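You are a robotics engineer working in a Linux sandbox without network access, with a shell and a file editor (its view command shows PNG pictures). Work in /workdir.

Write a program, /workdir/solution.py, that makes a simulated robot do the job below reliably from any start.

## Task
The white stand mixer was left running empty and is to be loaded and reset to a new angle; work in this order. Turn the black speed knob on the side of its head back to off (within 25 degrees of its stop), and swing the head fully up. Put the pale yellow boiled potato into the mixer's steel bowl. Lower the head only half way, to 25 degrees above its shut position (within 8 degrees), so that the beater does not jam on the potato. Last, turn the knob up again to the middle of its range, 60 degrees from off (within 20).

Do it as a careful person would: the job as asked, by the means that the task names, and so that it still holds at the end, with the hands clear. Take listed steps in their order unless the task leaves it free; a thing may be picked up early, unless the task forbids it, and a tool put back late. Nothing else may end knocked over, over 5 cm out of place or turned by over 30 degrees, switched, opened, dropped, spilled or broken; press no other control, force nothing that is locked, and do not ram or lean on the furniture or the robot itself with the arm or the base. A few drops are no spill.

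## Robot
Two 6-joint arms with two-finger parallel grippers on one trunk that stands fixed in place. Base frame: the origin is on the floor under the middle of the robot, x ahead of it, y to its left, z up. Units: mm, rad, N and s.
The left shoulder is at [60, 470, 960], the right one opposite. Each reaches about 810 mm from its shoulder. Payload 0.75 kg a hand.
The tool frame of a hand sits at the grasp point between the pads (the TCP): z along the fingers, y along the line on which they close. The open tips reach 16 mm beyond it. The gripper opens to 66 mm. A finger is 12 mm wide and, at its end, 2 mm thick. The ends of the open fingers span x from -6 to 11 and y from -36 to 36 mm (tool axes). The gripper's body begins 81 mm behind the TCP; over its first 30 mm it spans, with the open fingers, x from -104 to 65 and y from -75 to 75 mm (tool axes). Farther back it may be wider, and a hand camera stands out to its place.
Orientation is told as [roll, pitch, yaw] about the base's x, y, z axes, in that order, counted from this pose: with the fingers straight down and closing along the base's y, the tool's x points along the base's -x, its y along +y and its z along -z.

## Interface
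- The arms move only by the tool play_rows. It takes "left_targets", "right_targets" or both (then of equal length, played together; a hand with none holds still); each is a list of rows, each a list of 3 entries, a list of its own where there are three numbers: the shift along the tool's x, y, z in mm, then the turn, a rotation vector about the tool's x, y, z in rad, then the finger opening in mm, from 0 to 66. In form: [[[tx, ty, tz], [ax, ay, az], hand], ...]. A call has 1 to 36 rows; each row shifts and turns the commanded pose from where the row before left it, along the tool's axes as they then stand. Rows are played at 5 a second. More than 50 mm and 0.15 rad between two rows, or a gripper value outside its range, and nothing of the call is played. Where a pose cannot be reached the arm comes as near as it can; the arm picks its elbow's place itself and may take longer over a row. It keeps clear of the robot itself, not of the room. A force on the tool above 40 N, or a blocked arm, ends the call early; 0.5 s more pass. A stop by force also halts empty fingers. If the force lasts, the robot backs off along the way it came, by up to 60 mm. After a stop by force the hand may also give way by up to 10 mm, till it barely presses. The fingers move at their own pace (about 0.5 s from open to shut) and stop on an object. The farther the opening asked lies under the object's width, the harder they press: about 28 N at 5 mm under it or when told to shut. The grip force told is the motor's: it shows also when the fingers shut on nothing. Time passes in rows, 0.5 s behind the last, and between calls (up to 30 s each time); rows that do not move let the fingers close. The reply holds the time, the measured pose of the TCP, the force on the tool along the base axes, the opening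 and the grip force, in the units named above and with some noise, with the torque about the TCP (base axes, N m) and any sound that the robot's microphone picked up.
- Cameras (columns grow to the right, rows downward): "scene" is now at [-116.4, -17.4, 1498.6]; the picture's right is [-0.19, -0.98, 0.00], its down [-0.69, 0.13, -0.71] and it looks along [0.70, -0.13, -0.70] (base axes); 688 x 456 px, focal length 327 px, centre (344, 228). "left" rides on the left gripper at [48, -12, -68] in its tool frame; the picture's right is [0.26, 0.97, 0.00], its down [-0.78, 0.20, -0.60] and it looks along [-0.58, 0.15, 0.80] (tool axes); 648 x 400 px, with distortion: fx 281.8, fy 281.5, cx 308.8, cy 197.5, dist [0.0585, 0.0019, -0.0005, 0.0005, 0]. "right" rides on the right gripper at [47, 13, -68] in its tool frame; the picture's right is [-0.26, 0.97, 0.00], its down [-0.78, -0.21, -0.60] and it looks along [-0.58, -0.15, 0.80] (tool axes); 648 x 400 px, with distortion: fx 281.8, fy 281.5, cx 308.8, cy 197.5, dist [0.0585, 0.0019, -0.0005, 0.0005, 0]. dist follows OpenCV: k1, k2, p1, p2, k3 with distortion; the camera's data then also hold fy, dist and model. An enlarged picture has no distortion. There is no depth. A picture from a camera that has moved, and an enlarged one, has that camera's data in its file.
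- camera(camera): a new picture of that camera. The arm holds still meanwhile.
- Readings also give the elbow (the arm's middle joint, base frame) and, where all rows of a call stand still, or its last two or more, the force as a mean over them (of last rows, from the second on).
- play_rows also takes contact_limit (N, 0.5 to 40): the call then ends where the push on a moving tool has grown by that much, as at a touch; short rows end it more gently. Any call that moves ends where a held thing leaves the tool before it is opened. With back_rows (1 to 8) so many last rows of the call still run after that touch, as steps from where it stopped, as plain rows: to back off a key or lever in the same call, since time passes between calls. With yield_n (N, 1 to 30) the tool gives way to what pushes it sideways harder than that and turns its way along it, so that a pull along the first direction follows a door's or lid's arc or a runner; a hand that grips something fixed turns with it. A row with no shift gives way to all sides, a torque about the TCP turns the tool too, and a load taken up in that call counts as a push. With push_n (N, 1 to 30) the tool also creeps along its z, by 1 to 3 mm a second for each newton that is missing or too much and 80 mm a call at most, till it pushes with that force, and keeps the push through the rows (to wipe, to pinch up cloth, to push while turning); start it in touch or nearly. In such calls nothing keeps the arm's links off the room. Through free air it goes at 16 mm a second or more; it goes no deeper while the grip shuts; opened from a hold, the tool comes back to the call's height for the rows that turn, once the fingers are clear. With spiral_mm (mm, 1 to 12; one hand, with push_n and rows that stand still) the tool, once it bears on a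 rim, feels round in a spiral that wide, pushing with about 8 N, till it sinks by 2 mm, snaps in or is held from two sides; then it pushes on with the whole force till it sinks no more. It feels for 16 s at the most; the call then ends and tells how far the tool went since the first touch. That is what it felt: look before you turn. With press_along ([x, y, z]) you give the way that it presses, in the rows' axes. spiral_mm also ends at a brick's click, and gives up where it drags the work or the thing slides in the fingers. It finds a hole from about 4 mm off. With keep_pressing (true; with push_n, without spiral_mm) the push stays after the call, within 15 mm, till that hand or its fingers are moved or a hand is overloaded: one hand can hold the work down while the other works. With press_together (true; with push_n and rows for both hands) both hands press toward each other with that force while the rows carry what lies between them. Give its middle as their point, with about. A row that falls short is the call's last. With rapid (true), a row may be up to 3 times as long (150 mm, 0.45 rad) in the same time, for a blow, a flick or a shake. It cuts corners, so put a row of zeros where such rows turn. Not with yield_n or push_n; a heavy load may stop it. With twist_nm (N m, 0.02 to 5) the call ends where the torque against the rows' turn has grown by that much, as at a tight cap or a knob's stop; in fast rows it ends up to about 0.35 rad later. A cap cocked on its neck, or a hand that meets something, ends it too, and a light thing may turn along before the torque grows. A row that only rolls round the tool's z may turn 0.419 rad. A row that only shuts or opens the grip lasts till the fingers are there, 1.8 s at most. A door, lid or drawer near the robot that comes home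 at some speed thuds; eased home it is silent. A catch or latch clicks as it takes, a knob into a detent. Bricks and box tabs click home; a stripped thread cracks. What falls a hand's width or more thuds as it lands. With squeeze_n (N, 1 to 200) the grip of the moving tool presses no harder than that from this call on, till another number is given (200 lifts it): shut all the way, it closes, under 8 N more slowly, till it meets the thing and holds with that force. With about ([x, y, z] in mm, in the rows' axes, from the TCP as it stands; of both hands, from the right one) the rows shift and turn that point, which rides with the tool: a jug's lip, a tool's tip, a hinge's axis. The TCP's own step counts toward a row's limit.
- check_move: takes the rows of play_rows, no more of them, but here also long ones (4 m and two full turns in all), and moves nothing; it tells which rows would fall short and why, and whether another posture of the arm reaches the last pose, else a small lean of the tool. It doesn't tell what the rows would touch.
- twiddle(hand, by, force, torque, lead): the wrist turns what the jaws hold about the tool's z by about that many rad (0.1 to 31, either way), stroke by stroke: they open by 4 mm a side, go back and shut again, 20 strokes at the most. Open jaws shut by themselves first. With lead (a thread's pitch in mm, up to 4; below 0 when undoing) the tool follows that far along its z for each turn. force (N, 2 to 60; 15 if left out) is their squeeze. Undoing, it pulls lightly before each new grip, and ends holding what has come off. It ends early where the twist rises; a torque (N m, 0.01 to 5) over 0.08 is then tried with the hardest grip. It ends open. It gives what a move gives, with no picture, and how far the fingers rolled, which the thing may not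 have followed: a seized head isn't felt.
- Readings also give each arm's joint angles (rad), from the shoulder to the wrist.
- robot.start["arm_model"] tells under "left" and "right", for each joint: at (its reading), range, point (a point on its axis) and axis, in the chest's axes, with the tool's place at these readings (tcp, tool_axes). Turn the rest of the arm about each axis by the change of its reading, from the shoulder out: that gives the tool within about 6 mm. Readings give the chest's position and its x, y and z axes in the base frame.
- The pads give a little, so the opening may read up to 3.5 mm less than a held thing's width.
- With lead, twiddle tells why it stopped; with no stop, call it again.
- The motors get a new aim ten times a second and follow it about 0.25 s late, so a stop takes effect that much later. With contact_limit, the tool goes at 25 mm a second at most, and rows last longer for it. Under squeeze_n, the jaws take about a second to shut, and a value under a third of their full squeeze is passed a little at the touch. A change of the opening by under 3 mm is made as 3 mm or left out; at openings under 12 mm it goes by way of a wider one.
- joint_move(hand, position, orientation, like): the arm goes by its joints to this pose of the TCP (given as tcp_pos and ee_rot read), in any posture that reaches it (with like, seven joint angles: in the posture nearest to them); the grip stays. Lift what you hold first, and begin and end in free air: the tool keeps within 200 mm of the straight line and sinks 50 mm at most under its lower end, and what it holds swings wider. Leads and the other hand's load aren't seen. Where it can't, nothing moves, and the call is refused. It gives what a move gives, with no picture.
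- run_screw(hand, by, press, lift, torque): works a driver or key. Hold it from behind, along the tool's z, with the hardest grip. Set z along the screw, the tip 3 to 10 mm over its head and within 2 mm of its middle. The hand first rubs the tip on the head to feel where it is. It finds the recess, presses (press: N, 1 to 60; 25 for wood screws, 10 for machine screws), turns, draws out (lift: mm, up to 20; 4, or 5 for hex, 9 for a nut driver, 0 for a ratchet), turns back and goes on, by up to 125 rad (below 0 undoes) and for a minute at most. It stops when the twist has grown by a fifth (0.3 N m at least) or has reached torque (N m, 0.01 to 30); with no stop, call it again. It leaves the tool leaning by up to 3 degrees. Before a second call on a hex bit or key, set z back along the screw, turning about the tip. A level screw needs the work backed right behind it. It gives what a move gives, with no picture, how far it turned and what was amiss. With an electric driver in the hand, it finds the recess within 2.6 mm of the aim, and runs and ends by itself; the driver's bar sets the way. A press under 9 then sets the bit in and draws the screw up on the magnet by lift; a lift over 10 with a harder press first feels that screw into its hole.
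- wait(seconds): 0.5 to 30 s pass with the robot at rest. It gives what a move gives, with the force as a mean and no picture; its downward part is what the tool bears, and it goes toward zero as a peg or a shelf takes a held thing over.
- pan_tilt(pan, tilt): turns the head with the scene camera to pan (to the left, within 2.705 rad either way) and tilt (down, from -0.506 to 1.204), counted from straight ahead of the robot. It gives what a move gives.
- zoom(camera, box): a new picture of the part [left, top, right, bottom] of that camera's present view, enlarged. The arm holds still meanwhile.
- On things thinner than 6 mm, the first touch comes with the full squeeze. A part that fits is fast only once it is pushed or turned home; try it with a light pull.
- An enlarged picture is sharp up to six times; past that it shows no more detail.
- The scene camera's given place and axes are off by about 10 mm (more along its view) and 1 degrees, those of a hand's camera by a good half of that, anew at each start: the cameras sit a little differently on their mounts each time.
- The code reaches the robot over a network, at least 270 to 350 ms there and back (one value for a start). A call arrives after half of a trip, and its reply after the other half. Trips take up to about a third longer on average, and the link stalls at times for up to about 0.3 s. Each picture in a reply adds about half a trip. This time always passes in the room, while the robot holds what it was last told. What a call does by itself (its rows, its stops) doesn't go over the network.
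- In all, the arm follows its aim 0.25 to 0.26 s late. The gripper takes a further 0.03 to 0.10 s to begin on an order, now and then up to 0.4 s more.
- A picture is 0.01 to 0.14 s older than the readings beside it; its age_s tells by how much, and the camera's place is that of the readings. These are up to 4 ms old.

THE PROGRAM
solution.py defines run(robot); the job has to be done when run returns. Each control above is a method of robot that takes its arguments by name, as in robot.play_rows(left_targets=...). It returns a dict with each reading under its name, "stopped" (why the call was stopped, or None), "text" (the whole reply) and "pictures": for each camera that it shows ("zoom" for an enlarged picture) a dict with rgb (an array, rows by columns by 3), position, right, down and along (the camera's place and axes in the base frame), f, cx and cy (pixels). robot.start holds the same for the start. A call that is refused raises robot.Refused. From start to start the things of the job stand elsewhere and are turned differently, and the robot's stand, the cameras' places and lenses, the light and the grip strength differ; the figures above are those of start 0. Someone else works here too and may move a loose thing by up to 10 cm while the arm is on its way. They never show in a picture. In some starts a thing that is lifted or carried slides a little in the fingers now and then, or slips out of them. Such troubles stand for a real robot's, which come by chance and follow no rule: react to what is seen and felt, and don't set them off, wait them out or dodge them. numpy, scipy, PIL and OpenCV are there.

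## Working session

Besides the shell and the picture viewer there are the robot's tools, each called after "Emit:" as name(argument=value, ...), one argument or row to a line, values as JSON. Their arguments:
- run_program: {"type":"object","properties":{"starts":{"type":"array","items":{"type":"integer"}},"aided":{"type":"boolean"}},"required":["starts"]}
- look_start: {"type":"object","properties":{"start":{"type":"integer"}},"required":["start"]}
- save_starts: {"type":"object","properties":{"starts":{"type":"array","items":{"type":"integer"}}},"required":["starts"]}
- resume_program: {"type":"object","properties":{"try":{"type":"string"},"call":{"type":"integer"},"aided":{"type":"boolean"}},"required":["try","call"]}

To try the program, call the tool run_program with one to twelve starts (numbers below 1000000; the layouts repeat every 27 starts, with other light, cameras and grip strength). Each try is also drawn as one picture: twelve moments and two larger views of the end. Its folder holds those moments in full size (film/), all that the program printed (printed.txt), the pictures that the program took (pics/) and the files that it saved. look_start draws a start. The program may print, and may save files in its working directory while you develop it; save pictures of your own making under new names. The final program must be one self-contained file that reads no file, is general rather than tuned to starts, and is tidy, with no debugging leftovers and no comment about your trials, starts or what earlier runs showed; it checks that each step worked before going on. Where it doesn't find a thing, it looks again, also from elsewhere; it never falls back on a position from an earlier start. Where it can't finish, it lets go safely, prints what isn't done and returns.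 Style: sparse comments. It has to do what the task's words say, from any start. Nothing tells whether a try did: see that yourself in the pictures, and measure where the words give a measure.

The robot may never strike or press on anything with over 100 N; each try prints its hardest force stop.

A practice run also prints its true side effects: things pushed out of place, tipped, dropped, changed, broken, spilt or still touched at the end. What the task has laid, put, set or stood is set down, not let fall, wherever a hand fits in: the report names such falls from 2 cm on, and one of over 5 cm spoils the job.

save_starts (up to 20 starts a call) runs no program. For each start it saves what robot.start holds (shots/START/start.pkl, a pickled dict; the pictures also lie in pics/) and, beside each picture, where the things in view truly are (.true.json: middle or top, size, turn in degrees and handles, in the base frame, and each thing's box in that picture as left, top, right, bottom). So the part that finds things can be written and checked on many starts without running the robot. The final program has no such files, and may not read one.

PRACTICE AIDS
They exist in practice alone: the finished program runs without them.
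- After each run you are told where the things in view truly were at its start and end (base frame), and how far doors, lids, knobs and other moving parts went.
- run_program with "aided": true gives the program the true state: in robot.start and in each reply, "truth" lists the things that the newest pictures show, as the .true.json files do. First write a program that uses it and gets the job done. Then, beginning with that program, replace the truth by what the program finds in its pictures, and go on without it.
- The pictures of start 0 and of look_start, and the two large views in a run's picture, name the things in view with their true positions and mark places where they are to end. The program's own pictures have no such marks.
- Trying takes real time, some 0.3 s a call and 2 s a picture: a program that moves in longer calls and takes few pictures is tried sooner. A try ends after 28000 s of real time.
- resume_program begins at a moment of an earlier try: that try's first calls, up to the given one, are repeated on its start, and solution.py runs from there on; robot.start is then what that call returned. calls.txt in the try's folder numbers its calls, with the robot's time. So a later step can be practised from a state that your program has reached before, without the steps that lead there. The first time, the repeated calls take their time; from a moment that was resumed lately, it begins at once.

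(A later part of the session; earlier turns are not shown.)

```bash
cd /workdir && cat src/e_job.py
```

```text
# ---------------------------------------------------------------- grips

def knob_grip(setting, back=0):
    return knob_frame(setting) @ aim((0, 90 + back, 0), -Y, -Z)


def handle_grip(side, back=0):
    offset, way, camera_side = {"left": ((0, -8, 0), (-0.91, 0.42, 0), -Y),
                                "right": ((-2, 22, 0), (-0.47, -0.88, 0), X)}[side]
    return pose(HANDLE + offset) @ lifted(-10 * DEG) @ aim((0, 0, 0), way, camera_side) @ shift(z=-back)


def holding(x, y, z, bearing, tilt, roll):
    """A hand with the potato at x, y, z. Its wrist lies toward bearing and tilt from straight above (degrees)."""
    return (shift(x, y, z) @ turn(bearing * DEG * Z) @ turn(tilt * DEG * Y) @ turn(roll * DEG * Z)
            @ turn(np.pi * X) @ pose(-HOLD))


MEETING = {"left": holding(400, 100, 20, -50, 30, 0), "right": holding(400, 100, 20, 130, 90, 90)}
# The hand only fits between the rim and the raised beater when it comes in flat and then screws itself down.
INTO_BOWL = [holding(*row) for row in (
    (150, 180, 60, 110, 65, 20), (148, 90, 40, 110, 75, 25), (160, 50, 26, 110, 77, 28),
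    (172, 11, 9, 109, 79, 31), (184, -31, 14, 113, 80, 32), (198, -41, -3, 113, 84, 34),
    (208, -45, -27, 117, 79, 48), (215, -46, -53, 121, 70, 56), (221, -51, -78, 122, 59, 60),
    (228, -52, -105, 120, 49, 63), (221, -47, -131, 120, 41, 52), (222, -33, -157, 122, 35, 21))]
HAND_CORNERS = np.vstack([box((-20, 20), (-76, 76), (-75, -100)), box((-25, 32), (-52, 52), (-48,)),
                          box((0,), (-36, 36), (16,)), box((-104, 65), (0,), (-85, -125))])
BESIDE_KNOB = knob_grip(30 * DEG, 130)
WRIST_BENT_UP = {"left": (0.3, 0, 0, 2.4, -1, -1.2, -1), "right": (0.2, 0.1, 0, 2.2, -0.7, -0.9, 1.2)}
FULL_REACH = 840
STRONG_REACH = 600  # farther out than this, a shoulder can't lift the head from shut


# ---------------------------------------------------------------- the job

class Job:
    def __init__(self, robot):
        self.robot, last_reply = robot, dict(robot.start)
        self.left, self.right = Arm(robot, "left", last_reply), Arm(robot, "right", last_reply)
        self.mixer, self.head_angle, self.camera_lean = None, 0.0, 0.0
        self.picked_at, self.misses = None, 0

    def scene_views(self):
        """The head camera's present view, then views in other directions."""
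        for direction in (None, (0, 0.7), (-0.5, 0.7), (0.5, 0.7), (-0.1, 0.45)):
            if direction:
                self.robot.pan_tilt(pan=direction[0], tilt=direction[1])
            yield View(self.robot.camera(camera="scene")["pictures"]["scene"])

    def find_mixer(self):
        for view in self.scene_views():
            found, support = search_mixer(view)
            if support > 0.72:
                self.mixer = upright(found)
                self.measure_head()
                self.head_angle, self.camera_lean = 0.0, self.head_angle  # the shut head is level
                return
        raise Trouble("the mixer is not in sight")

    def get_ready(self):
        arm = self.right
        arm.rest, arm.rest_joints = self.mixer @ BESIDE_KNOB, WRIST_BENT_UP["right"]
        arm.travel(arm.rest, arm.rest_joints)

    def close_ups(self, xs, ys, zs):
        """Enlarged views of a box in the mixer's frame."""
        for view in self.scene_views():
            pixels = view.project(apply(self.mixer, box(xs, ys, zs)))
            if view.shows(pixels.mean(0), 40):
                corners = np.clip([pixels.min(0), pixels.max(0)], 0, view.size).astype(int).ravel()
                yield View(self.robot.zoom(camera="scene", box=corners.tolist())["pictures"]["zoom"])

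    def measure_head(self):
        for view in self.close_ups((-110, 310), (-70, 70), (-20, 290)):
            head, support = fit_head(view, self.mixer)
            if support > 0.6:
                self.head_angle, self.mixer = np.arcsin(head[2, 0]) - self.camera_lean, upright(head)
                return
        raise Trouble("the mixer's head is not in sight")

    def sight(self, arm, solids, frame, about, station, doubt, least=0.5):
        """Take a hand to a station in a frame and measure that frame from there, or from beside it."""
        for aside in (0, 20, -20):
            arm.reach(frame @ station @ shift(y=aside, z=-abs(aside)), within=8, stride=25)
            view = arm.look()
            found, support = locate(view, solids, frame, about, doubt + abs(aside))
            if support > least:
                return found, view
        raise Trouble("the hand's camera does not find the mixer")

    def set_knob(self, goal):
        arm, expected = self.right, self.mixer @ lifted(self.head_angle)
        setting, about = KNOB_MIDDLE - goal, KNOB + 70 * Y
        try:
            head, _ = self.sight(arm, HEAD, arm.offset @ expected, about, knob_grip(setting, 100), 55)
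            for _ in range(4):
                head, view = self.sight(arm, HEAD, head, about, knob_grip(setting, 40), 15)
                setting = fin_angle(view, head)
                if abs(setting - goal) < 8 * DEG:
                    arm.offset = pose(apply(head, about) - apply(expected, about))
                    return
                arm.reach(head @ knob_grip(setting), stride=8)
                if 22 < arm.grip(0, squeeze_n=200) < 37:
                    past_stop = 3 * DEG if goal == 0 else 0
                    arm.move(arm.tool @ turn((goal - past_stop - setting) * Z), twist=0.08)
                    setting = goal
                arm.grip(OPEN)
            raise Trouble("the knob does not follow")
        finally:
            arm.grip(OPEN, rows=1)
            arm.withdraw(70)

    def raise_head(self):
        """The head is heaviest when shut. Only the right hand reaches the top, but the left one may be nearer."""
        handle = apply(self.mixer, HANDLE)
        left, right = (np.hypot(*(handle - arm.shoulder)[:2]) for arm in (self.left, self.right))
        if self.head_angle < 15 * DEG and right < max(left, STRONG_REACH):
            self.move_head(self.right, HEAD_UP)
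        if self.head_angle < 15 * DEG:
            self.move_head(self.left, 32 * DEG, within=9 * DEG)
        self.set_head(HEAD_UP, 1 * DEG, 2.5 * DEG)

    def set_head(self, goal, wanted, allowed):
        for _ in range(2):
            if self.head_off(goal) > wanted:
                self.move_head(self.right, goal)
        if self.head_off(goal) > allowed:
            raise Trouble(f"the head stands at {self.head_angle / DEG:.0f} degrees")

    def head_off(self, goal):
        return abs(min(self.head_angle, HEAD_UP) - goal)

    def move_head(self, arm, goal, within=0.7 * DEG):
        head = arm.offset @ self.mixer @ lifted(self.head_angle)
        via = self.mixer @ lifted(10 * DEG) @ handle_grip(arm.side, 130)  # keeps the wrist bent
        try:
            arm.travel(via, WRIST_BENT_UP[arm.side])
            head, _ = self.sight(arm, HEAD, head, HANDLE, handle_grip(arm.side, 130), 55)
            head, _ = self.sight(arm, HEAD, head, HANDLE, handle_grip(arm.side, 55), 15, least=0.45)
            arm.grip(50, rows=1)
            arm.reach(head @ handle_grip(arm.side), stride=8)
            if not 6 < arm.grip(0, squeeze_n=200) < 16:
                raise Trouble("the hand missed the handle")
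            self.swing(arm, apply(head, HANDLE), goal, within)
        finally:
            arm.grip(50)
            arm.move(arm.tool @ shift(z=-50), stride=12)
            arm.opening = OPEN
            arm.withdraw(70, via)
            self.measure_head()

    def swing(self, arm, handle, goal, within):
        """Carry the held handle round the hinge. The soft arm lags behind its orders by the load that it bears."""
        head = self.mixer @ lifted(self.head_angle)  # the wrist's angles are too unsure to give the arc's plane
        head = pose(handle - apply(head, HANDLE)) @ head

        def bearing():
            x, _, z = apply(inverse(head), arm.tool[:3, 3])
            return np.arctan2(z, x)

        def advance(step):
            stride = 7 if abs(step) > 4 * DEG else 3
            return arm.move(head @ lifted(step) @ inverse(head) @ arm.tool, stride=stride, yield_n=4)

        zero, reached, lag, stalls = bearing() - self.head_angle, self.head_angle, 0.0, 0
        way = np.sign(goal - reached)
        end = goal + 6 * DEG if goal == HEAD_UP else goal
        while way * (end - reached) > within and lag < 11 * DEG:
            step = np.clip(0.45 * way * (goal - reached), 1.1 * DEG, 7 * DEG)
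            if not advance(way * step):
                return
            gain = way * (bearing() - zero - reached)
            reached, lag = reached + way * gain, lag + step - gain
            stalls = stalls + 1 if way > 0 and reached > HEAD_UP - 7 * DEG and gain < 0.7 * step else 0
            if stalls and np.linalg.norm(arm.read("ft_force")) + 8 * stalls > 28:
                break
        advance(-way * np.clip(0.5 * lag, 0, 1.1 * DEG))

    def table_views(self):
        """Views of the table from the head, unless they keep misleading, then from the left hand."""
        if self.misses < 3:
            yield from self.scene_views()
        for y, bearing in ((-200, -20), (-260, 0)):
            self.left.reach(self.mixer @ holding(400, y, 30, bearing, 10, 0), within=15, stride=35)
            yield self.left.look()

    def search_potato(self):
        below_shoulder = np.r_[self.left.shoulder[:2], self.mixer[2, 3] + TABLE_Z + POTATO_RADII[2]]
        for view in self.table_views():
            view.screens = [*view.screens, *(solid.moved(self.mixer) for solid in STAND)]  # the bowl mirrors it
            potato = find_potato(view, below_shoulder, FULL_REACH, 20)
            if potato is not None:
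                return potato, neighbours_of(view, potato)
        raise Trouble("the potato is not in sight")

    def choose_grasp(self, potato, neighbours):
        """Bearing, tilt and roll of a grasp that the arm has room for, clear of other things, across the narrow way."""
        arm, place = self.left, potato[:3, 3]
        toward = arm.bearing_from(place)

        def merit(grasp):
            grip = holding(*place, *grasp)
            room = arm.room_along([grip @ shift(30, 0, -100), grip, shift(z=70) @ grip])
            corners = apply(inverse(self.mixer) @ grip, HAND_CORNERS)
            clear = min(solid.distance(corners).min() for solid in STAND + [BASE])
            others = apply(inverse(grip), place + np.vstack([neighbours, neighbours + 12 * Z]))
            free = min(finger.distance(others).min(initial=15) for finger in finger_solids(OPEN))
            width = np.linalg.norm(grip[:3, 1] @ potato[:3, :3] * POTATO_RADII)
            return (2 * min(room, 0.35) + min(clear, 35) / 50 + free / 20 - 0.06 * width
                    - abs(grasp[0] - toward) / 400 - abs(grasp[1] - 30) / 200)

        return max(((toward + off, tilt, 0) for off in range(-60, 61, 15) for tilt in (20, 30, 40, 50)), key=merit)

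    def spot_potato(self, view, potato, doubt=0):
        leeway = min(30 + 25 * self.misses, 80)  # a miss may also mean that the arm is far off in this posture
        seen = find_potato(view, potato[:3, 3], leeway + doubt, 30, least=0.45)
        if seen is None:
            self.misses += 1
            raise Trouble("the potato is not where it was")
        return seen

    def close_on_potato(self, arm, potato, grip_at):
        """Approach the potato, looking again at each stop, and take it gently."""
        back = 95
        for count in range(7):
            arm.reach(grip_at(potato) @ shift(0.3 * (back - 45), 0, -back), within=4)
            potato = self.spot_potato(arm.look(), potato)
            aside = abs(apply(inverse(arm.tool), potato[:3, 3])[1])
            if back == 45 and aside < 3 + count:
                break
            back = 45 if aside < 15 else 95
        else:
            raise Trouble("the hand does not line up with the potato")
        arm.reach(grip_at(potato), stride=8)
        arm.grip(0, rows=9, squeeze_n=POTATO_SQUEEZE)
        if not arm.holds_potato():
            raise Trouble("the hand missed the potato")
        return potato

    def grip_for(self, potato, grasp):
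        """The chosen grasp; beyond its reach a flat one with the arm stretched, as deep as the fingertips get."""
        arm, place = self.left, potato[:3, 3]
        flat = holding(*place, arm.bearing_from(place), 60, 0)
        grips = [holding(*place, *grasp)] + [flat @ shift(z=-short) for short in range(40)]
        for grip in filter(arm.reaches, grips):
            return grip
        raise Trouble("the potato is out of reach")

    def draw_nearer(self, potato):
        arm, place = self.left, potato[:3, 3]
        bearing, short = arm.bearing_from(place), apply(inverse(arm.tool), place) - HOLD
        arm.move(holding(*apply(pose(place) @ turn(bearing * DEG * Z), (55, 0, 0)), bearing, 45, 0) @ pose(-short),
                 stride=5)
        arm.grip(OPEN)

    def pick_potato(self):
        arm = self.left
        try:
            potato, neighbours = self.search_potato()
            overview = holding(*potato[:3, 3], arm.bearing_from(potato[:3, 3]), 25, 0) @ shift(100, 0, -170)
            arm.reach(overview, within=15, stride=35)
            view = arm.look()
            potato = self.spot_potato(view, potato, 25)
            grasp = self.choose_grasp(potato, np.vstack([neighbours, neighbours_of(view, potato)]))
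            potato = self.close_on_potato(arm, potato, lambda seen: self.grip_for(seen, grasp))
            if apply(inverse(arm.tool), potato[:3, 3])[2] > HOLD[2] + 7:
                self.draw_nearer(potato)
                raise Trouble("only the fingertips reached the potato, so it was drawn nearer")
            self.picked_at = arm.tool
            arm.move(shift(z=70) @ arm.tool, stride=10)
            arm.move(*self.way_to_meeting()[1:], stride=20, twist=0.08)
            if not arm.holds_potato():
                raise Trouble("the potato slipped out")
        finally:
            if not arm.holds_potato():
                arm.grip(OPEN)
                arm.withdraw(80)

    def way_to_meeting(self):
        y = apply(inverse(self.mixer), self.picked_at[:3, 3])[1]
        round_the_beater = holding(400, y / 2, -60, -35, 25, 0)
        return [shift(z=70) @ self.picked_at, self.mixer @ round_the_beater, self.mixer @ MEETING["left"]]

    def hand_over(self, giver, taker):
        grip = self.mixer @ MEETING[taker.side]
        try:
            giver.reach(self.mixer @ MEETING[giver.side], within=15)
            taker.reach(grip @ shift(50, 0, -150), within=10, stride=30)
            potato = self.spot_potato(taker.look(), pose(apply(giver.tool, HOLD)), 50)
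            self.close_on_potato(taker, potato, lambda seen: pose(seen[:3, 3], grip[:3, :3]) @ pose(-HOLD))
        finally:
            empty = giver if taker.holds_potato() else taker
            empty.grip(OPEN)
            empty.withdraw(100)

    def put_in_bowl(self):
        """True if the hand still had the potato at the bowl's floor."""
        arm, parts, way_out = self.right, mixer_parts(HEAD_UP), []
        try:
            mixer, _ = self.sight(arm, parts, arm.offset @ self.mixer, BOWL, INTO_BOWL[0], 35, least=0.7)
            for last, station in zip(INTO_BOWL, INTO_BOWL[1:]):
                if not arm.holds_potato():
                    break
                way_out.insert(0, mixer @ last)
                mixer = arm.foresee(mixer, self.mixer, station)
                arm.reach(mixer @ station, within=4, stride=8, twist=0.05)
                if station[2, 3] > BOWL[2] + 45:
                    found, support = track(arm.look(), parts, mixer, arm.tool[:3, 3])
                    if support > 0.6:
                        mixer = found
                    elif station[1, 3] > 30:
                        raise Trouble("the hand's camera has lost the bowl")
            set_down = arm.holds_potato()
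            arm.grip(max(arm.read("finger_gap") + 13, 54), rows=5)
            return set_down
        finally:
            for target in way_out:
                arm.move(target, stride=8, twist=0.05)
            arm.withdraw(40)

    def potato_in_bowl(self):
        view = next(self.close_ups((106, 306), (-100, 100), (-177, -41)), None)
        return view is not None and yellow_in_bowl(view, self.mixer) > 0.03

    def load_potato(self):
        for arm in (self.left, self.right):
            if arm.opening != OPEN and not arm.holds_potato():
                arm.grip(OPEN)
                arm.withdraw(50)
        if not self.right.holds_potato():
            if not self.left.holds_potato():
                if self.picked_at is not None and self.potato_in_bowl():
                    return
                self.pick_potato()
            self.hand_over(self.left, self.right)
        set_down = self.put_in_bowl()
        self.right.grip(OPEN, rows=1)
        if not (self.potato_in_bowl() or set_down):
            raise Trouble("the potato is not seen in the bowl")

    def put_potato_back(self):
        if self.right.holds_potato():
            self.hand_over(self.right, self.left)
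        if self.left.holds_potato():
            self.left.move(*self.way_to_meeting()[::-1], stride=20, twist=0.08)
            self.left.move(shift(z=3) @ self.picked_at, stride=8)
            self.left.grip(OPEN)
            self.left.withdraw(80)

    def check_head(self):
        self.measure_head()
        if self.head_off(HEAD_HALF) > 7.5 * DEG:
            raise Trouble(f"the head stands at {self.head_angle / DEG:.0f} degrees")


def attempt(robot, name, step, tries):
    for _ in range(tries):
        try:
            step()
            return True
        except (Trouble, robot.Refused) as trouble:
            print(f"Trying to {name}: {trouble}")
    return False


def run(robot):
    job = Job(robot)
    steps = [("find the mixer", job.find_mixer, 2),
             ("bring the right hand up", job.get_ready, 2),
             ("turn the knob off", lambda: job.set_knob(0), 3),
             ("swing the head up", job.raise_head, 3),
             ("put the potato into the bowl", job.load_potato, 8),
             ("lower the head half way", lambda: job.set_head(HEAD_HALF, 4 * DEG, 6 * DEG), 3),
             ("turn the knob to its middle", lambda: job.set_knob(KNOB_MIDDLE), 3),
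             ("see that the head has stayed", job.check_head, 2)]
    for i, step in enumerate(steps):
        if not attempt(robot, *step):
            attempt(robot, "put the potato back", job.put_potato_back, 3)
            print("Not done:", ", ".join(name for name, _, _ in steps[i:]))
            return
    print("Done.")
```

```bash
cd /workdir && cat src/d_arm.py
```

```text
# ---------------------------------------------------------------- arms

def between(A, B, stride, twist):
    """Poses from A (left out) to B in even steps."""
    D = inverse(A) @ B
    count = int(np.ceil(max(np.linalg.norm(D[:3, 3]) / stride, np.linalg.norm(turn_of(D)) / twist, 1)))
    return [A @ pose(D[:3, 3] * t) @ turn(turn_of(D) * t) for t in np.arange(1, count + 1) / count]


def gap_between(A, B):
    D = inverse(A) @ B
    return np.linalg.norm(D[:3, 3]), np.linalg.norm(turn_of(D))


def twist_between(A, B):
    return np.r_[B[:3, 3] - A[:3, 3], 200 * turn_of(B @ inverse(A))]


class Arm:
    """One arm. Its poses are those that its motors report, which lie a little off the true ones."""

    def __init__(self, robot, side, reply):
        self.robot, self.side, self.reply = robot, side, reply
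        self.opening = OPEN
        self.rest, self.rest_joints = self.tool, self.joints
        self.model = robot.start["arm_model"][side]
        self.chest = np.array(robot.start["chest position"])
        self.shoulder = self.chest + self.model["point"][1]
        self.driven = np.ptp(self.model["range"], axis=1) > 0
        self.lead = np.zeros(7)
        self.offset = np.eye(4)  # from where the head camera puts a thing to where this arm finds it
        picture = robot.start["pictures"][side]
        self.stated_mount = inverse(self.tool) @ camera_pose(picture)
        self.mount = fit_mount(View(picture, self.stated_mount))

    def read(self, name):
        return self.reply[f"{self.side}_{name}"]

    @property
    def tool(self):
        return pose(self.read("tcp_pos"), Rotation.from_euler("xyz", self.read("ee_rot")).as_matrix() @ FINGERS_DOWN)

    @property
    def joints(self):
        return np.array(self.read("joint angles"))

    def forward(self, joints):
        """The tool's pose and its Jacobian."""
        T, axes, points = pose(self.chest), [], []
        for angle, at, point, axis in zip(joints, self.model["at"], self.model["point"], self.model["axis"]):
            axes.append(T[:3, :3] @ axis)
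            points.append(apply(T, point))
            T = T @ nudge(np.eye(4), np.r_[0, 0, 0, np.multiply(axis, angle - at)], np.array(point))
        T = T @ aim(self.model["tcp"], self.model["tool_axes"][2], np.array(self.model["tool_axes"][0]))
        return T, np.vstack([np.cross(axes, T[:3, 3] - points).T, 200 * np.transpose(axes)])

    def solve(self, target, joints):
        """Joint angles near the given ones for a pose, and the room (rad) that they leave; below 0 if out of reach."""
        low, high = np.transpose(self.model["range"])
        for _ in range(40):
            T, J = self.forward(joints)
            error = twist_between(T, target)
            if np.linalg.norm(error) < 0.5:
                room = np.minimum(joints - low, high - joints)[self.driven].min()
                return joints, min(room, abs(joints[5]), joints[3] - 0.32)
            step = J.T @ np.linalg.solve(J @ J.T + 30 * np.eye(6), error)
            joints = np.clip(joints + step * min(1, 0.4 / np.abs(step).max()), low, high)
        return joints, -1.0

    def foresee(self, seen, level, station):
        """Where a thing seen from here will seem to lie once the hand is at a station in its frame.

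        How far it seems turned from its true, level pose tells how far the wrist's readings are off."""
        axes = self.forward(self.joints)[1][3:, 4:] / 200
        errors = np.linalg.solve(axes.T @ axes + 0.1 * np.eye(3), axes.T @ turn_of(level @ inverse(seen)))
        here, there = (self.forward(joints + np.r_[0, 0, 0, 0, errors])[0] @ inverse(self.forward(joints)[0])
                       for joints in (self.joints, self.solve(seen @ station, self.joints)[0]))
        return inverse(there) @ here @ seen

    def bearing_from(self, place):
        return np.arctan2(*(self.shoulder - place)[1::-1]) / DEG

    def reaches(self, target):
        return self.solve(target, self.joints)[1] >= 0

    def room_along(self, poses):
        least, joints = np.inf, self.joints
        for T in poses[:1] + [T for A, B in zip(poses, poses[1:]) for T in between(A, B, 50, 0.2)]:
            joints, room = self.solve(T, joints)
            least = min(least, room)
            if least < 0:
                break
        return least

    def play(self, rows, **options):
        for i in range(0, len(rows), 36):
            self.reply.update(self.robot.play_rows(**{f"{self.side}_targets": rows[i:i + 36]}, **options))
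            if self.reply["stopped"] or "out of reach" in self.reply["text"]:
                return False
        return True

    def still(self, count):
        return [[[0, 0, 0], [0, 0, 0], self.opening]] * count

    def friction(self, joints):
        """How far each joint's command has to lead it, to move it down and to move it up."""
        wrist = apply(self.forward(joints)[0], -200 * Z)
        arm = np.hypot(*(wrist - self.shoulder)[:2])
        return (np.array([-0.002, -0.003 - 9e-5 * arm, 0, -0.015, 0, -0.004, 0]),
                np.array([0.002, -0.004, 0, 0.003, 0, 0.004, 0]))

    def joint_step(self, joints, start, end):
        J = self.forward(joints)[1] * self.driven
        return J.T @ np.linalg.solve(J @ J.T + 30 * np.eye(6), twist_between(start, end))

    def command(self, T, joints, lead):
        return nudge(T, self.forward(joints)[1] @ lead / [1, 1, 1, 200, 200, 200], T[:3, 3])

    def move(self, *targets, stride=25, twist=0.12, **options):
        """Go through poses in straight lines, leading each joint by its friction; False if cut short."""
        last, joints, lead, owed = self.tool, self.joints, self.lead, np.zeros(7)
        commands = [self.command(last, joints, lead)]
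        for target in targets:
            for T in between(last, target, stride, twist):
                step = self.joint_step(joints, last, T)
                owed += step
                moves = np.abs(owed) > 0.0015
                low, high = self.friction(joints)
                lead, before = np.where(moves, np.where(owed > 0, high, low), lead), lead
                if np.abs(lead - before).max() > 0.012:
                    commands.append(self.command(last, joints, lead))
                last, joints, owed = T, joints + step, owed * ~moves
                commands.append(self.command(last, joints, lead))
        commands[1:] = [T for A, B in zip(commands, commands[1:]) for T in between(A, B, 45, 0.14)]
        steps = [inverse(A) @ B for A, B in zip(commands, commands[1:])]
        rows = [[D[:3, 3].tolist(), turn_of(D).tolist(), self.opening] for D in steps]
        done = self.play(rows + self.still(1), **options)
        lead = lead + self.joint_step(self.joints, self.tool, last) if done else 0 * lead
        self.lead = np.clip(lead, *self.friction(self.joints))
        return done

    def reach(self, target, within=2.5, stride=12, twist=0.12):
        """Move, and make up for what is left by sag and friction."""
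        for _ in range(3):
            held = self.holds_potato()
            blocked = not self.move(target, stride=stride, twist=twist) and held == self.holds_potato()
            distance, angle = gap_between(self.tool, target)
            if blocked or distance < within and angle < 2 * DEG:
                break
        if distance > within + 6 or angle > 6 * DEG:
            raise Trouble(f"the {self.side} hand stopped {distance:.0f} mm short")

    def jump(self, target, like):
        like = self.solve(target, np.array(like, float))[0]
        with warnings.catch_warnings():
            warnings.simplefilter("ignore")
            angles = Rotation.from_matrix(target[:3, :3] @ FINGERS_DOWN).as_euler("xyz")
        self.reply.update(self.robot.joint_move(hand=self.side, position=target[:3, 3].tolist(),
                                                orientation=angles.tolist(), like=like.tolist()))
        self.lead = np.clip(self.joint_step(self.joints, self.tool, target), *self.friction(self.joints))

    def travel(self, target, like):
        """Go through free air, by the joints where the wrist has to bend over to the side that it has in like."""
        for height in (0, 0, 30, 60):
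            if self.joints[5] * like[5] < 0:
                with contextlib.suppress(self.robot.Refused):
                    self.jump(shift(z=height) @ target, like)
        if self.joints[5] * like[5] < 0:
            raise Trouble(f"the {self.side} wrist finds no way round")
        self.move(target, stride=35)

    def grip(self, opening, rows=4, **options):
        self.opening = float(opening)
        self.play(self.still(rows), **options)
        return self.read("finger_gap")

    def holds_potato(self):
        return self.opening == 0 and 34 < self.read("finger_gap") < 61

    def look(self):
        picture = self.robot.camera(camera=self.side)["pictures"][self.side]
        tool = camera_pose(picture) @ inverse(self.stated_mount)
        screens = finger_solids(self.read("finger_gap"))
        if self.holds_potato():
            screens.append(potato_solid(5).moved(pose(HOLD)))
        return View(picture, tool @ self.mount, [screen.moved(tool) for screen in screens])

    def withdraw(self, distance, *via):
        """Back off along the fingers, then go to the place of rest."""
        if gap_between(self.tool, self.rest)[0] > 30:
            self.move(self.tool @ shift(z=-distance), stride=15)
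            for target in via:
                self.move(target, stride=35)
            self.travel(self.rest, self.rest_joints)
```

```bash
cd /workdir && ls runs | tail -30; d=$(ls -d runs/038*194); ls $d; cat $d/calls.txt | cut -c1-140 | sed -n 30,70p; cat $d/full.txt | cut -c1-200
```

```text
036_start176
036_start178
036_start179
036_start180
036_start181
036_start182
036_start183
036_start184
036_start185
036_start186
036_start187
036_start188
037_start0
037_start109
037_start167
037_start168
038_start189
038_start190
038_start191
038_start192
038_start193
038_start194
038_start195
038_start196
038_start197
038_start198
038_start199
038_start200
039_start180
039_start194
calls.txt
film
film.png
full.txt
l00.jpg
l01.jpg
l02.jpg
l03.jpg
l04.jpg
l05.jpg
l06.jpg
l07.jpg
l08.jpg
l09.jpg
l10.jpg
l11.jpg
l12.jpg
l13.jpg
l14.jpg
l15.jpg
l16.jpg
l17.jpg
l18.jpg
l19.jpg
l20.jpg
l21.jpg
l22.jpg
l23.jpg
l24.jpg
l25.jpg
l26.jpg
l27.jpg
l28.jpg
l29.jpg
log.jpg
pics
printed.txt
rec.pkl
solution.py
30 61.3 s play_rows
31 63.5 s play_rows
32 65.9 s play_rows
33 67.7 s play_rows
34 70.0 s play_rows
35 71.6 s play_rows
36 73.3 s play_rows
37 75.2 s play_rows
38 77.2 s play_rows
39 79.2 s play_rows
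40 82.1 s play_rows
41 85.8 s play_rows
42 86.1 s camera
43 86.6 s zoom
44 87.5 s camera
45 92.0 s play_rows
46 92.3 s camera
47 98.0 s play_rows
48 99.3 s play_rows
49 99.6 s camera
50 101.5 s play_rows
51 104.0 s play_rows
52 108.0 s play_rows
53 108.3 s camera
54 113.2 s play_rows
55 113.6 s camera
56 120.3 s play_rows
57 121.9 s play_rows
58 123.4 s play_rows
59 123.7 s camera
60 126.5 s play_rows
61 126.8 s camera
62 129.2 s play_rows
63 130.8 s play_rows
64 132.7 s play_rows
65 137.8 s play_rows
66 138.1 s camera
67 143.1 s play_rows
68 143.4 s camera
69 150.7 s play_rows
70 151.0 s camera
 search 0.92 [ 634.6 -222.4  972.5]
 #0 head sup 0.87 angle 0.3 [-1.9  1.2 -2.1  0.   0.  -1. ]
 #1 locate sup 0.79 [12.1  4.4 28.8] [-0.5  5.5 -1.6]
 #2 locate sup 0.74 [-2.1 -0.2  0.3] [0.1 0.7 0.4]
 fin 53
 grip right 29.9 25.4 t 23.1
  .. right t 28.6 None ['heard: click'] F [-7.8 -2.3 -0.4] q [0.26, 0.15, 0.0, 2.12, -0.7, -0.84, 0.35] 
 #3 locate sup 0.77 [ 0.3  1.4 -0.2] [0.4 0.4 1.1]
 fin 0
== set_knob t 36.6 peak F 14  gaps 66.0 66.0
 #4 locate sup 0.72 [-7.2  3.9 -6.9] [ 2.7  5.1 -2.1]
 #5 locate sup 0.63 [ 1.8 -2.7  0.6] [ 0.2 -0.1 -0.2]
 grip right 10.9 26.3 t 52.0
== swing t 73.3 peak F 32  gaps 66.0 10.9
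 swing right 2.0/5.0/-21,-1,5 10.0/4.0/-15,-2,1 17.5/3.5/-15,-3,-2 24.6/3.4/-14,-5,-3 31.6/3.4/-13,-7,-1 38.8/3.2/-12,-9,0 44.6/2.4/-11,-16,-3 48.0/1.5/-8,-18,10 48.7/1.8/-14,-21,19 48.7/0.9/-11,-25,1
 #6 head sup 0.85 angle 50.4 [ 1.6  0.3  1.8  0.   0.  -0. ]
 #7 potato (array([718.5, 178.5, 763.9]), array([ 658.5, -291.7,    2.2]), 92)
 #8 potato (array([715.4, 190.6, 781.9]), array([-3.1, 12.2, 18. ]), 75)
== choose_grasp t 92.0 peak F 23 (np.float64(171.89784583222865), 50, 0) gaps 66.0 66.0
 #9 potato None
Trying to put the potato into the bowl: the potato is not where it was
 #10 potato (array([782.4, 207.3, 771.3]), array([ 722.4, -262.9,    9.7]), 67)
 #11 potato (array([786.7, 224.1, 785.3]), array([ 4.4, 16.8, 13.9]), 74)
== choose_grasp t 113.2 peak F 32 (np.float64(161.2946963663767), 60, 0) gaps 66.0 66.0
 #12 potato (array([790. , 219.5, 781.2]), array([ 3.3, -4.6, -4.1]), 72)
 #13 potato (array([790.9, 217.3, 780.9]), array([ 0.9, -2.3, -0.3]), -110)
  !! left t 129.2 None [] F [-30.5  10.    7.6] q [0.33, 1.22, 0.0, 0.73, -0.0, 0.14, 0.01] time: 129.2|left_tcp_pos: [772.5, 225.6, 793.1]|left_ee_rot: [-0.007, -1.046, -0.323]|left_ft_force: [-30.5,
  !! left t 132.7 None [] F [ 24.1 -14.8 -11.5] q [0.33, 1.05, 0.0, 1.02, -0.18, 0.02, 0.18] time: 132.7|left_tcp_pos: [746.0, 232.9, 814.0]|left_ee_rot: [-0.005, -1.053, -0.325]|left_ft_force: [24.1,
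Trying to put the potato into the bowl: the left hand stopped 18 mm short
 #14 potato (array([785.7, 206.6, 769.2]), array([ 725.7, -263.6,    7.6]), 36)
 #15 potato (array([787.3, 223.6, 785.1]), array([ 1.6, 17. , 15.8]), 74)
== choose_grasp t 143.1 peak F 33 (np.float64(161.27099262538354), 60, 0) gaps 66.0 66.0
 #16 potato (array([791.3, 219.2, 780.6]), array([ 4. , -4.4, -4.5]), 73)
 #17 potato (array([791.4, 217.5, 780.7]), array([ 0.1, -1.7,  0.1]), 74)
  !! left t 157.8 None [] F [-30.6  11.3   8. ] q [0.34, 1.22, 0.0, 0.72, -0.05, 0.15, 0.06] time: 157.8|left_tcp_pos: [772.7, 224.3, 794.7]|left_ee_rot: [0.003, -1.045, -0.33]|left_ft_force: [-30.6, 
  !! left t 161.1 None [] F [ 24.  -14.3 -10.6] q [0.34, 1.05, 0.0, 1.02, -0.18, 0.02, 0.18] time: 161.1|left_tcp_pos: [746.5, 231.4, 815.6]|left_ee_rot: [0.002, -1.052, -0.333]|left_ft_force: [24.0, 
Trying to put the potato into the bowl: the left hand stopped 18 mm short
 #18 potato (array([785.7, 206.4, 769. ]), array([ 725.7, -263.8,    7.3]), 28)
 #19 potato (array([787.9, 223.6, 784.6]), array([ 2.2, 17.3, 15.6]), 74)
== choose_grasp t 171.4 peak F 34 (np.float64(161.28693203715844), 60, 0) gaps 66.0 66.0
 #20 potato (array([791.7, 218.8, 780.6]), array([ 3.8, -4.8, -4.1]), 77)
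 #21 potato (array([790.8, 217.5, 780.2]), array([-1. , -1.4, -0.4]), 74)
  !! left t 185.0 None [] F [-30.9  11.9   7.5] q [0.33, 1.22, 0.0, 0.72, -0.04, 0.14, 0.04] time: 185.0|left_tcp_pos: [773.1, 224.1, 795.5]|left_ee_rot: [-0.005, -1.049, -0.321]|left_ft_force: [-30.9
  !! left t 188.5 None [] F [ 23.1 -14.6 -11.1] q [0.34, 1.04, 0.0, 1.03, -0.18, 0.02, 0.18] time: 188.5|left_tcp_pos: [745.9, 231.5, 817.2]|left_ee_rot: [-0.005, -1.054, -0.327]|left_ft_force: [23.1,
Trying to put the potato into the bowl: the left hand stopped 18 mm short
 #22 potato (array([785.7, 207.1, 769. ]), array([ 725.7, -263.1,    7.3]), -145)
 #23 potato (array([788.7, 223.5, 784.4]), array([ 3. , 16.4, 15.4]), 75)
== choose_grasp t 198.8 peak F 34 (np.float64(161.2982083306269), 60, 0) gaps 66.0 66.0
 #24 potato (array([790.9, 219.2, 781.2]), array([ 2.1, -4.4, -3.2]), 74)
 #25 potato (array([791.2, 217.7, 780.8]), array([ 0.4, -1.5, -0.4]), 72)
  !! left t 212.0 None [] F [-28.1  14.6   8.2] q [0.34, 1.22, 0.0, 0.73, -0.1, 0.14, 0.12] time: 212.0|left_tcp_pos: [772.7, 225.3, 794.7]|left_ee_rot: [-0.005, -1.049, -0.312]|left_ft_force: [-28.1,
  !! left t 215.3 None [] F [ 21.8 -15.9 -11.8] q [0.34, 1.04, 0.0, 1.02, -0.23, 0.02, 0.24] time: 215.3|left_tcp_pos: [745.5, 230.9, 816.3]|left_ee_rot: [-0.001, -1.051, -0.33]|left_ft_force: [21.8, 
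Trying to put the potato into the bowl: the left hand stopped 18 mm short
 #26 potato (array([784.9, 206.6, 769.9]), array([ 724.9, -263.6,    8.2]), -140)
 #27 potato (array([788.1, 223.8, 784.5]), array([ 3.2, 17.2, 14.7]), 75)
== choose_grasp t 225.8 peak F 33 (np.float64(161.30448678273808), 60, 0) gaps 66.0 66.0
 #28 potato (array([790.9, 218.9, 781.2]), array([ 2.8, -4.9, -3.3]), 70)
 #29 potato (array([791.1, 217.1, 780.7]), array([ 0.2, -1.8, -0.5]), -107)
  !! left t 238.9 None [] F [-27.3  14.4   7.4] q [0.33, 1.22, 0.0, 0.73, -0.1, 0.14, 0.1] time: 238.9|left_tcp_pos: [772.8, 225.3, 793.9]|left_ee_rot: [0.008, -1.045, -0.328]|left_ft_force: [-27.3, 1
  !! left t 242.3 None [] F [ 18.  -15.9 -12.4] q [0.33, 1.04, 0.0, 1.03, -0.35, 0.02, 0.35] time: 242.3|left_tcp_pos: [745.7, 233.4, 816.2]|left_ee_rot: [0.003, -1.051, -0.33]|left_ft_force: [18.0, -
Trying to put the potato into the bowl: the left hand stopped 18 mm short
Not done: put the potato into the bowl, lower the head half way, turn the knob to its middle, see that the head has stayed
```

```bash
cd /workdir && cat src/a_geom.py src/b_model.py
```

```text
"""Switch the stand mixer off, raise its head, load the potato, half lower the head, switch it on.

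Things are located by fitting their outlines to pictures. The head camera finds them; before
each touch the hand's own camera, calibrated on its fingertips, measures them again.
Units are mm and rad; poses are 4 x 4 matrices.
"""
import contextlib
import copy
import warnings

import cv2
import numpy as np
from scipy.optimize import least_squares
from scipy.spatial import ConvexHull
from scipy.spatial.transform import Rotation

DEG = np.pi / 180
X, Y, Z = np.eye(3)
FINGERS_DOWN = np.diag([-1.0, 1.0, -1.0])
OPEN = 66.0


class Trouble(Exception):
    """A step could not be done."""


# ---------------------------------------------------------------- geometry

def unit(v):
    v = np.asarray(v, float)
    return v / np.linalg.norm(v, axis=-1, keepdims=True)


def pose(position=(0, 0, 0), axes=np.eye(3)):
    T = np.eye(4)
    T[:3, :3], T[:3, 3] = axes, position
    return T


def shift(x=0, y=0, z=0):
    return pose((x, y, z))


def turn(vector):
    return pose(axes=cv2.Rodrigues(np.asarray(vector, float))[0])


def turn_of(T):
    return Rotation.from_matrix(T[:3, :3]).as_rotvec()


def aim(position, z, x):
    z = unit(z)
    x = unit(x - z * np.dot(x, z))
    return pose(position, np.column_stack([x, np.cross(z, x), z]))


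def inverse(T):
    return pose(-T[:3, :3].T @ T[:3, 3], T[:3, :3].T)


def apply(T, points):
    return np.asarray(points, float) @ T[:3, :3].T + T[:3, 3]


def nudge(T, step, about):
    """T moved by step[:3] and turned by step[3:] about a point, all in the outer frame."""
    return pose(about + step[:3]) @ turn(step[3:]) @ pose(-about) @ T


def side_of(axis):
    return X if abs(axis[0]) < 0.8 * np.linalg.norm(axis) else Y


def ring(centre, axis, radius, count=24):
    t = np.arange(count) * 2 * np.pi / count
    return apply(aim(centre, axis, side_of(axis)), radius * np.column_stack([np.cos(t), np.sin(t), 0 * t]))


def box(xs, ys, zs):
    return np.array([(x, y, z) for x in xs for y in ys for z in zs], float)


def slab(back, front, half_width, chamfer, z):
    corners = ((back, half_width - chamfer), (back + chamfer, half_width),
               (front - chamfer, half_width), (front, half_width - chamfer))
    return np.array([(x, s * y, z) for s in (1, -1) for x, y in corners], float)


class Solid:
    """A convex part. tone: -1 darker than its surroundings, 0 either, None has no outline to match."""

    def __init__(self, name, tone, *points):
        self.name, self.tone, self.points = name, tone, np.vstack(points)
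        hull = ConvexHull(self.points)
        self.planes, self.faces, self.neighbours = hull.equations, hull.simplices, hull.neighbors

    def moved(self, T):
        twin = copy.copy(self)
        twin.points, twin.planes = apply(T, self.points), self.planes @ inverse(T)
        return twin

    def distance(self, points):
        return (points @ self.planes[:, :3].T + self.planes[:, 3]).max(-1)

    def crosses(self, starts, ways):
        num = -(starts @ self.planes[:, :3].T + self.planes[:, 3])
        den = ways @ self.planes[:, :3].T
        t = num / np.where(np.abs(den) < 1e-9, 1e-9, den)
        return np.where(den < 0, t, 0).max(1).clip(0) < np.where(den >= 0, t, 1).min(1).clip(None, 1)

    def silhouette(self, eye, spacing):
        """Places along the outline as seen from eye, with their tangents and outward normals."""
        front = self.planes @ np.r_[eye, 1] > 0
        face, corner = np.nonzero(front[:, None] & ~front[self.neighbours])
        start, end = (self.points[self.faces[face, (corner + i) % 3]] for i in (1, 2))
        ends = np.r_[0, np.cumsum(np.linalg.norm(end - start, axis=1))]
        s = np.arange(spacing / 2, ends[-1], spacing)
        k = np.searchsorted(ends, s, "right") - 1
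        tangent = unit(end[k] - start[k])
        place = start[k] + (s - ends[k])[:, None] * tangent
        normal = unit(np.cross(tangent, eye - place))
        return place, tangent, normal * np.sign(((place - self.points.mean(0)) * normal).sum(1))[:, None]


def outline(parts, eye, spacing):
    """Visible outline points from eye, as rows of place, tangent, outward normal and tone."""
    screens = [part for part in parts if part.distance(eye) > 0]
    found = [np.zeros((0, 10))]
    for part in parts:
        if part.tone is None:
            continue
        place, tangent, normal = part.silhouette(eye, spacing)
        sight = eye - place
        keep = np.abs((tangent * unit(sight)).sum(1)) < 0.95
        beside = place + 0.3 * normal + 0.002 * sight
        for other in screens:
            if other is not part:
                keep &= ~other.crosses(beside, sight)
                if other.name == part.name:
                    keep &= ~other.crosses(beside, -sight)
        found.append(np.column_stack([place, tangent, normal, np.full(len(place), part.tone)])[keep])
    return np.vstack(found)


# ---------------------------------------------------------------- the things
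# The mixer's frame has its origin on the hinge, x toward the nose, y toward the knob's side, z up.

KNOB = np.array([50.0, 0.0, 56.0])
FIN_TOP = 84.0
HANDLE = np.array([302.0, 0.0, 56.0])
BOWL = np.array([206.0, 0.0, -41.0])
TABLE_Z = -232.0
HEAD_UP, HEAD_HALF = 50 * DEG, 25 * DEG
KNOB_MIDDLE = 60 * DEG
POTATO_RADII = np.array([25.0, 28.5, 21.5])
POTATO_SQUEEZE = 5.0
HOLD = np.array([3.0, 0.0, 6.0])


def lifted(angle):
    return turn(-angle * Y)


def knob_frame(angle):
    """In the head's frame; z is the pointer."""
    return pose(KNOB) @ turn(-angle * Y)


def tubes(name, tone, line, radius):
    line = np.asarray(line, float)
    return [Solid(name, tone, ring(a, b - a, radius, 12), ring(b, b - a, radius, 12)) for a, b in zip(line, line[1:])]


def head_solids():
    shell = Solid("shell", 0, slab(0, 271, 60, 11, -1), slab(-30, 273, 61, 11, 36),
                  slab(-33, 273, 61, 11, 81), slab(-29, 225, 57.5, 11, 116.5))
    bend = [(292 + 10 * np.sin(t), 24 + 10 * np.cos(t), 56) for t in np.linspace(0, np.pi / 2, 4)]
    half = np.array([(275, 34, 56)] + bend)
    handle = tubes("handle", -1, np.vstack([half, half[::-1] * (1, -1, 1)]), 5.3)
    dial = Solid("dial", 0, ring(KNOB + 61.8 * Y, Y, 34.3, 48), ring(KNOB + 62.3 * Y, Y, 34.3, 48))
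    knob = Solid("knob", -1, ring(KNOB + 62.3 * Y, Y, 15.3), ring(KNOB + 75.5 * Y, Y, 14.4))
    hub = Solid("hub", -1, ring((206, 0, -1), Z, 44, 40), ring((206, 0, -25.4), Z, 44, 40))
    return [shell, dial, knob, hub] + handle


HEAD = head_solids()
VENTS = [Solid(f"vent{i}", -1, box((2.9 + 14.1 * i, 9.7 + 14.1 * i), (-40, 40), (116.6, 116.9))) for i in range(6)]
STAND = [Solid("rim", 0, ring(BOWL, Z, 99, 64), ring(BOWL - 0.5 * Z, Z, 99, 64)),
         Solid("bowl", 0, *(ring((206, 0, z), Z, r, 48) for r, z in
                            ((98.6, -41.6), (99, -70), (98, -100), (91.5, -130), (80, -158), (62, -177)))),
         Solid("column", 0, slab(-6, 89, 63, 10, -192), slab(-22, 77, 52, 10, -8))]
BASE = Solid("base", None, box((-30, 310), (-110, 110), (TABLE_Z, -192)))


def mixer_parts(head_angle):
    return [solid.moved(lifted(head_angle)) for solid in HEAD + VENTS] + STAND


def potato_solid(margin):
    return Solid("potato", None, *(ring(z * Z, Z, np.sqrt(1 - z * z), 16) * (POTATO_RADII.max() + margin)
                                   for z in np.linspace(-0.98, 0.98, 9)))


def finger_solids(gap):
    return [Solid("finger", None, box((-3, 11), (s * (gap / 2 - 2), s * (gap / 2 + 3)), (18,)),
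                  box((-22, 24), (s * (gap / 2 - 2), s * (gap / 2 + 34)), (-48, -80))) for s in (1, -1)]


def fingertip_outline():
    corners = np.array([(-10.9, 35.5, -14), (-1.2, 33, 15.7), (9.3, 33, 15.7), (15.1, 46.4, -14)])
    rows = []
    for line in (corners, corners * (1, -1, 1)):
        for a, b, count in zip(line, line[1:], (24, 10, 24)):
            rows += [np.r_[a + t * (b - a), unit(b - a), Z, 0] for t in np.linspace(0.08, 0.92, count)]
    return np.array(rows)
```

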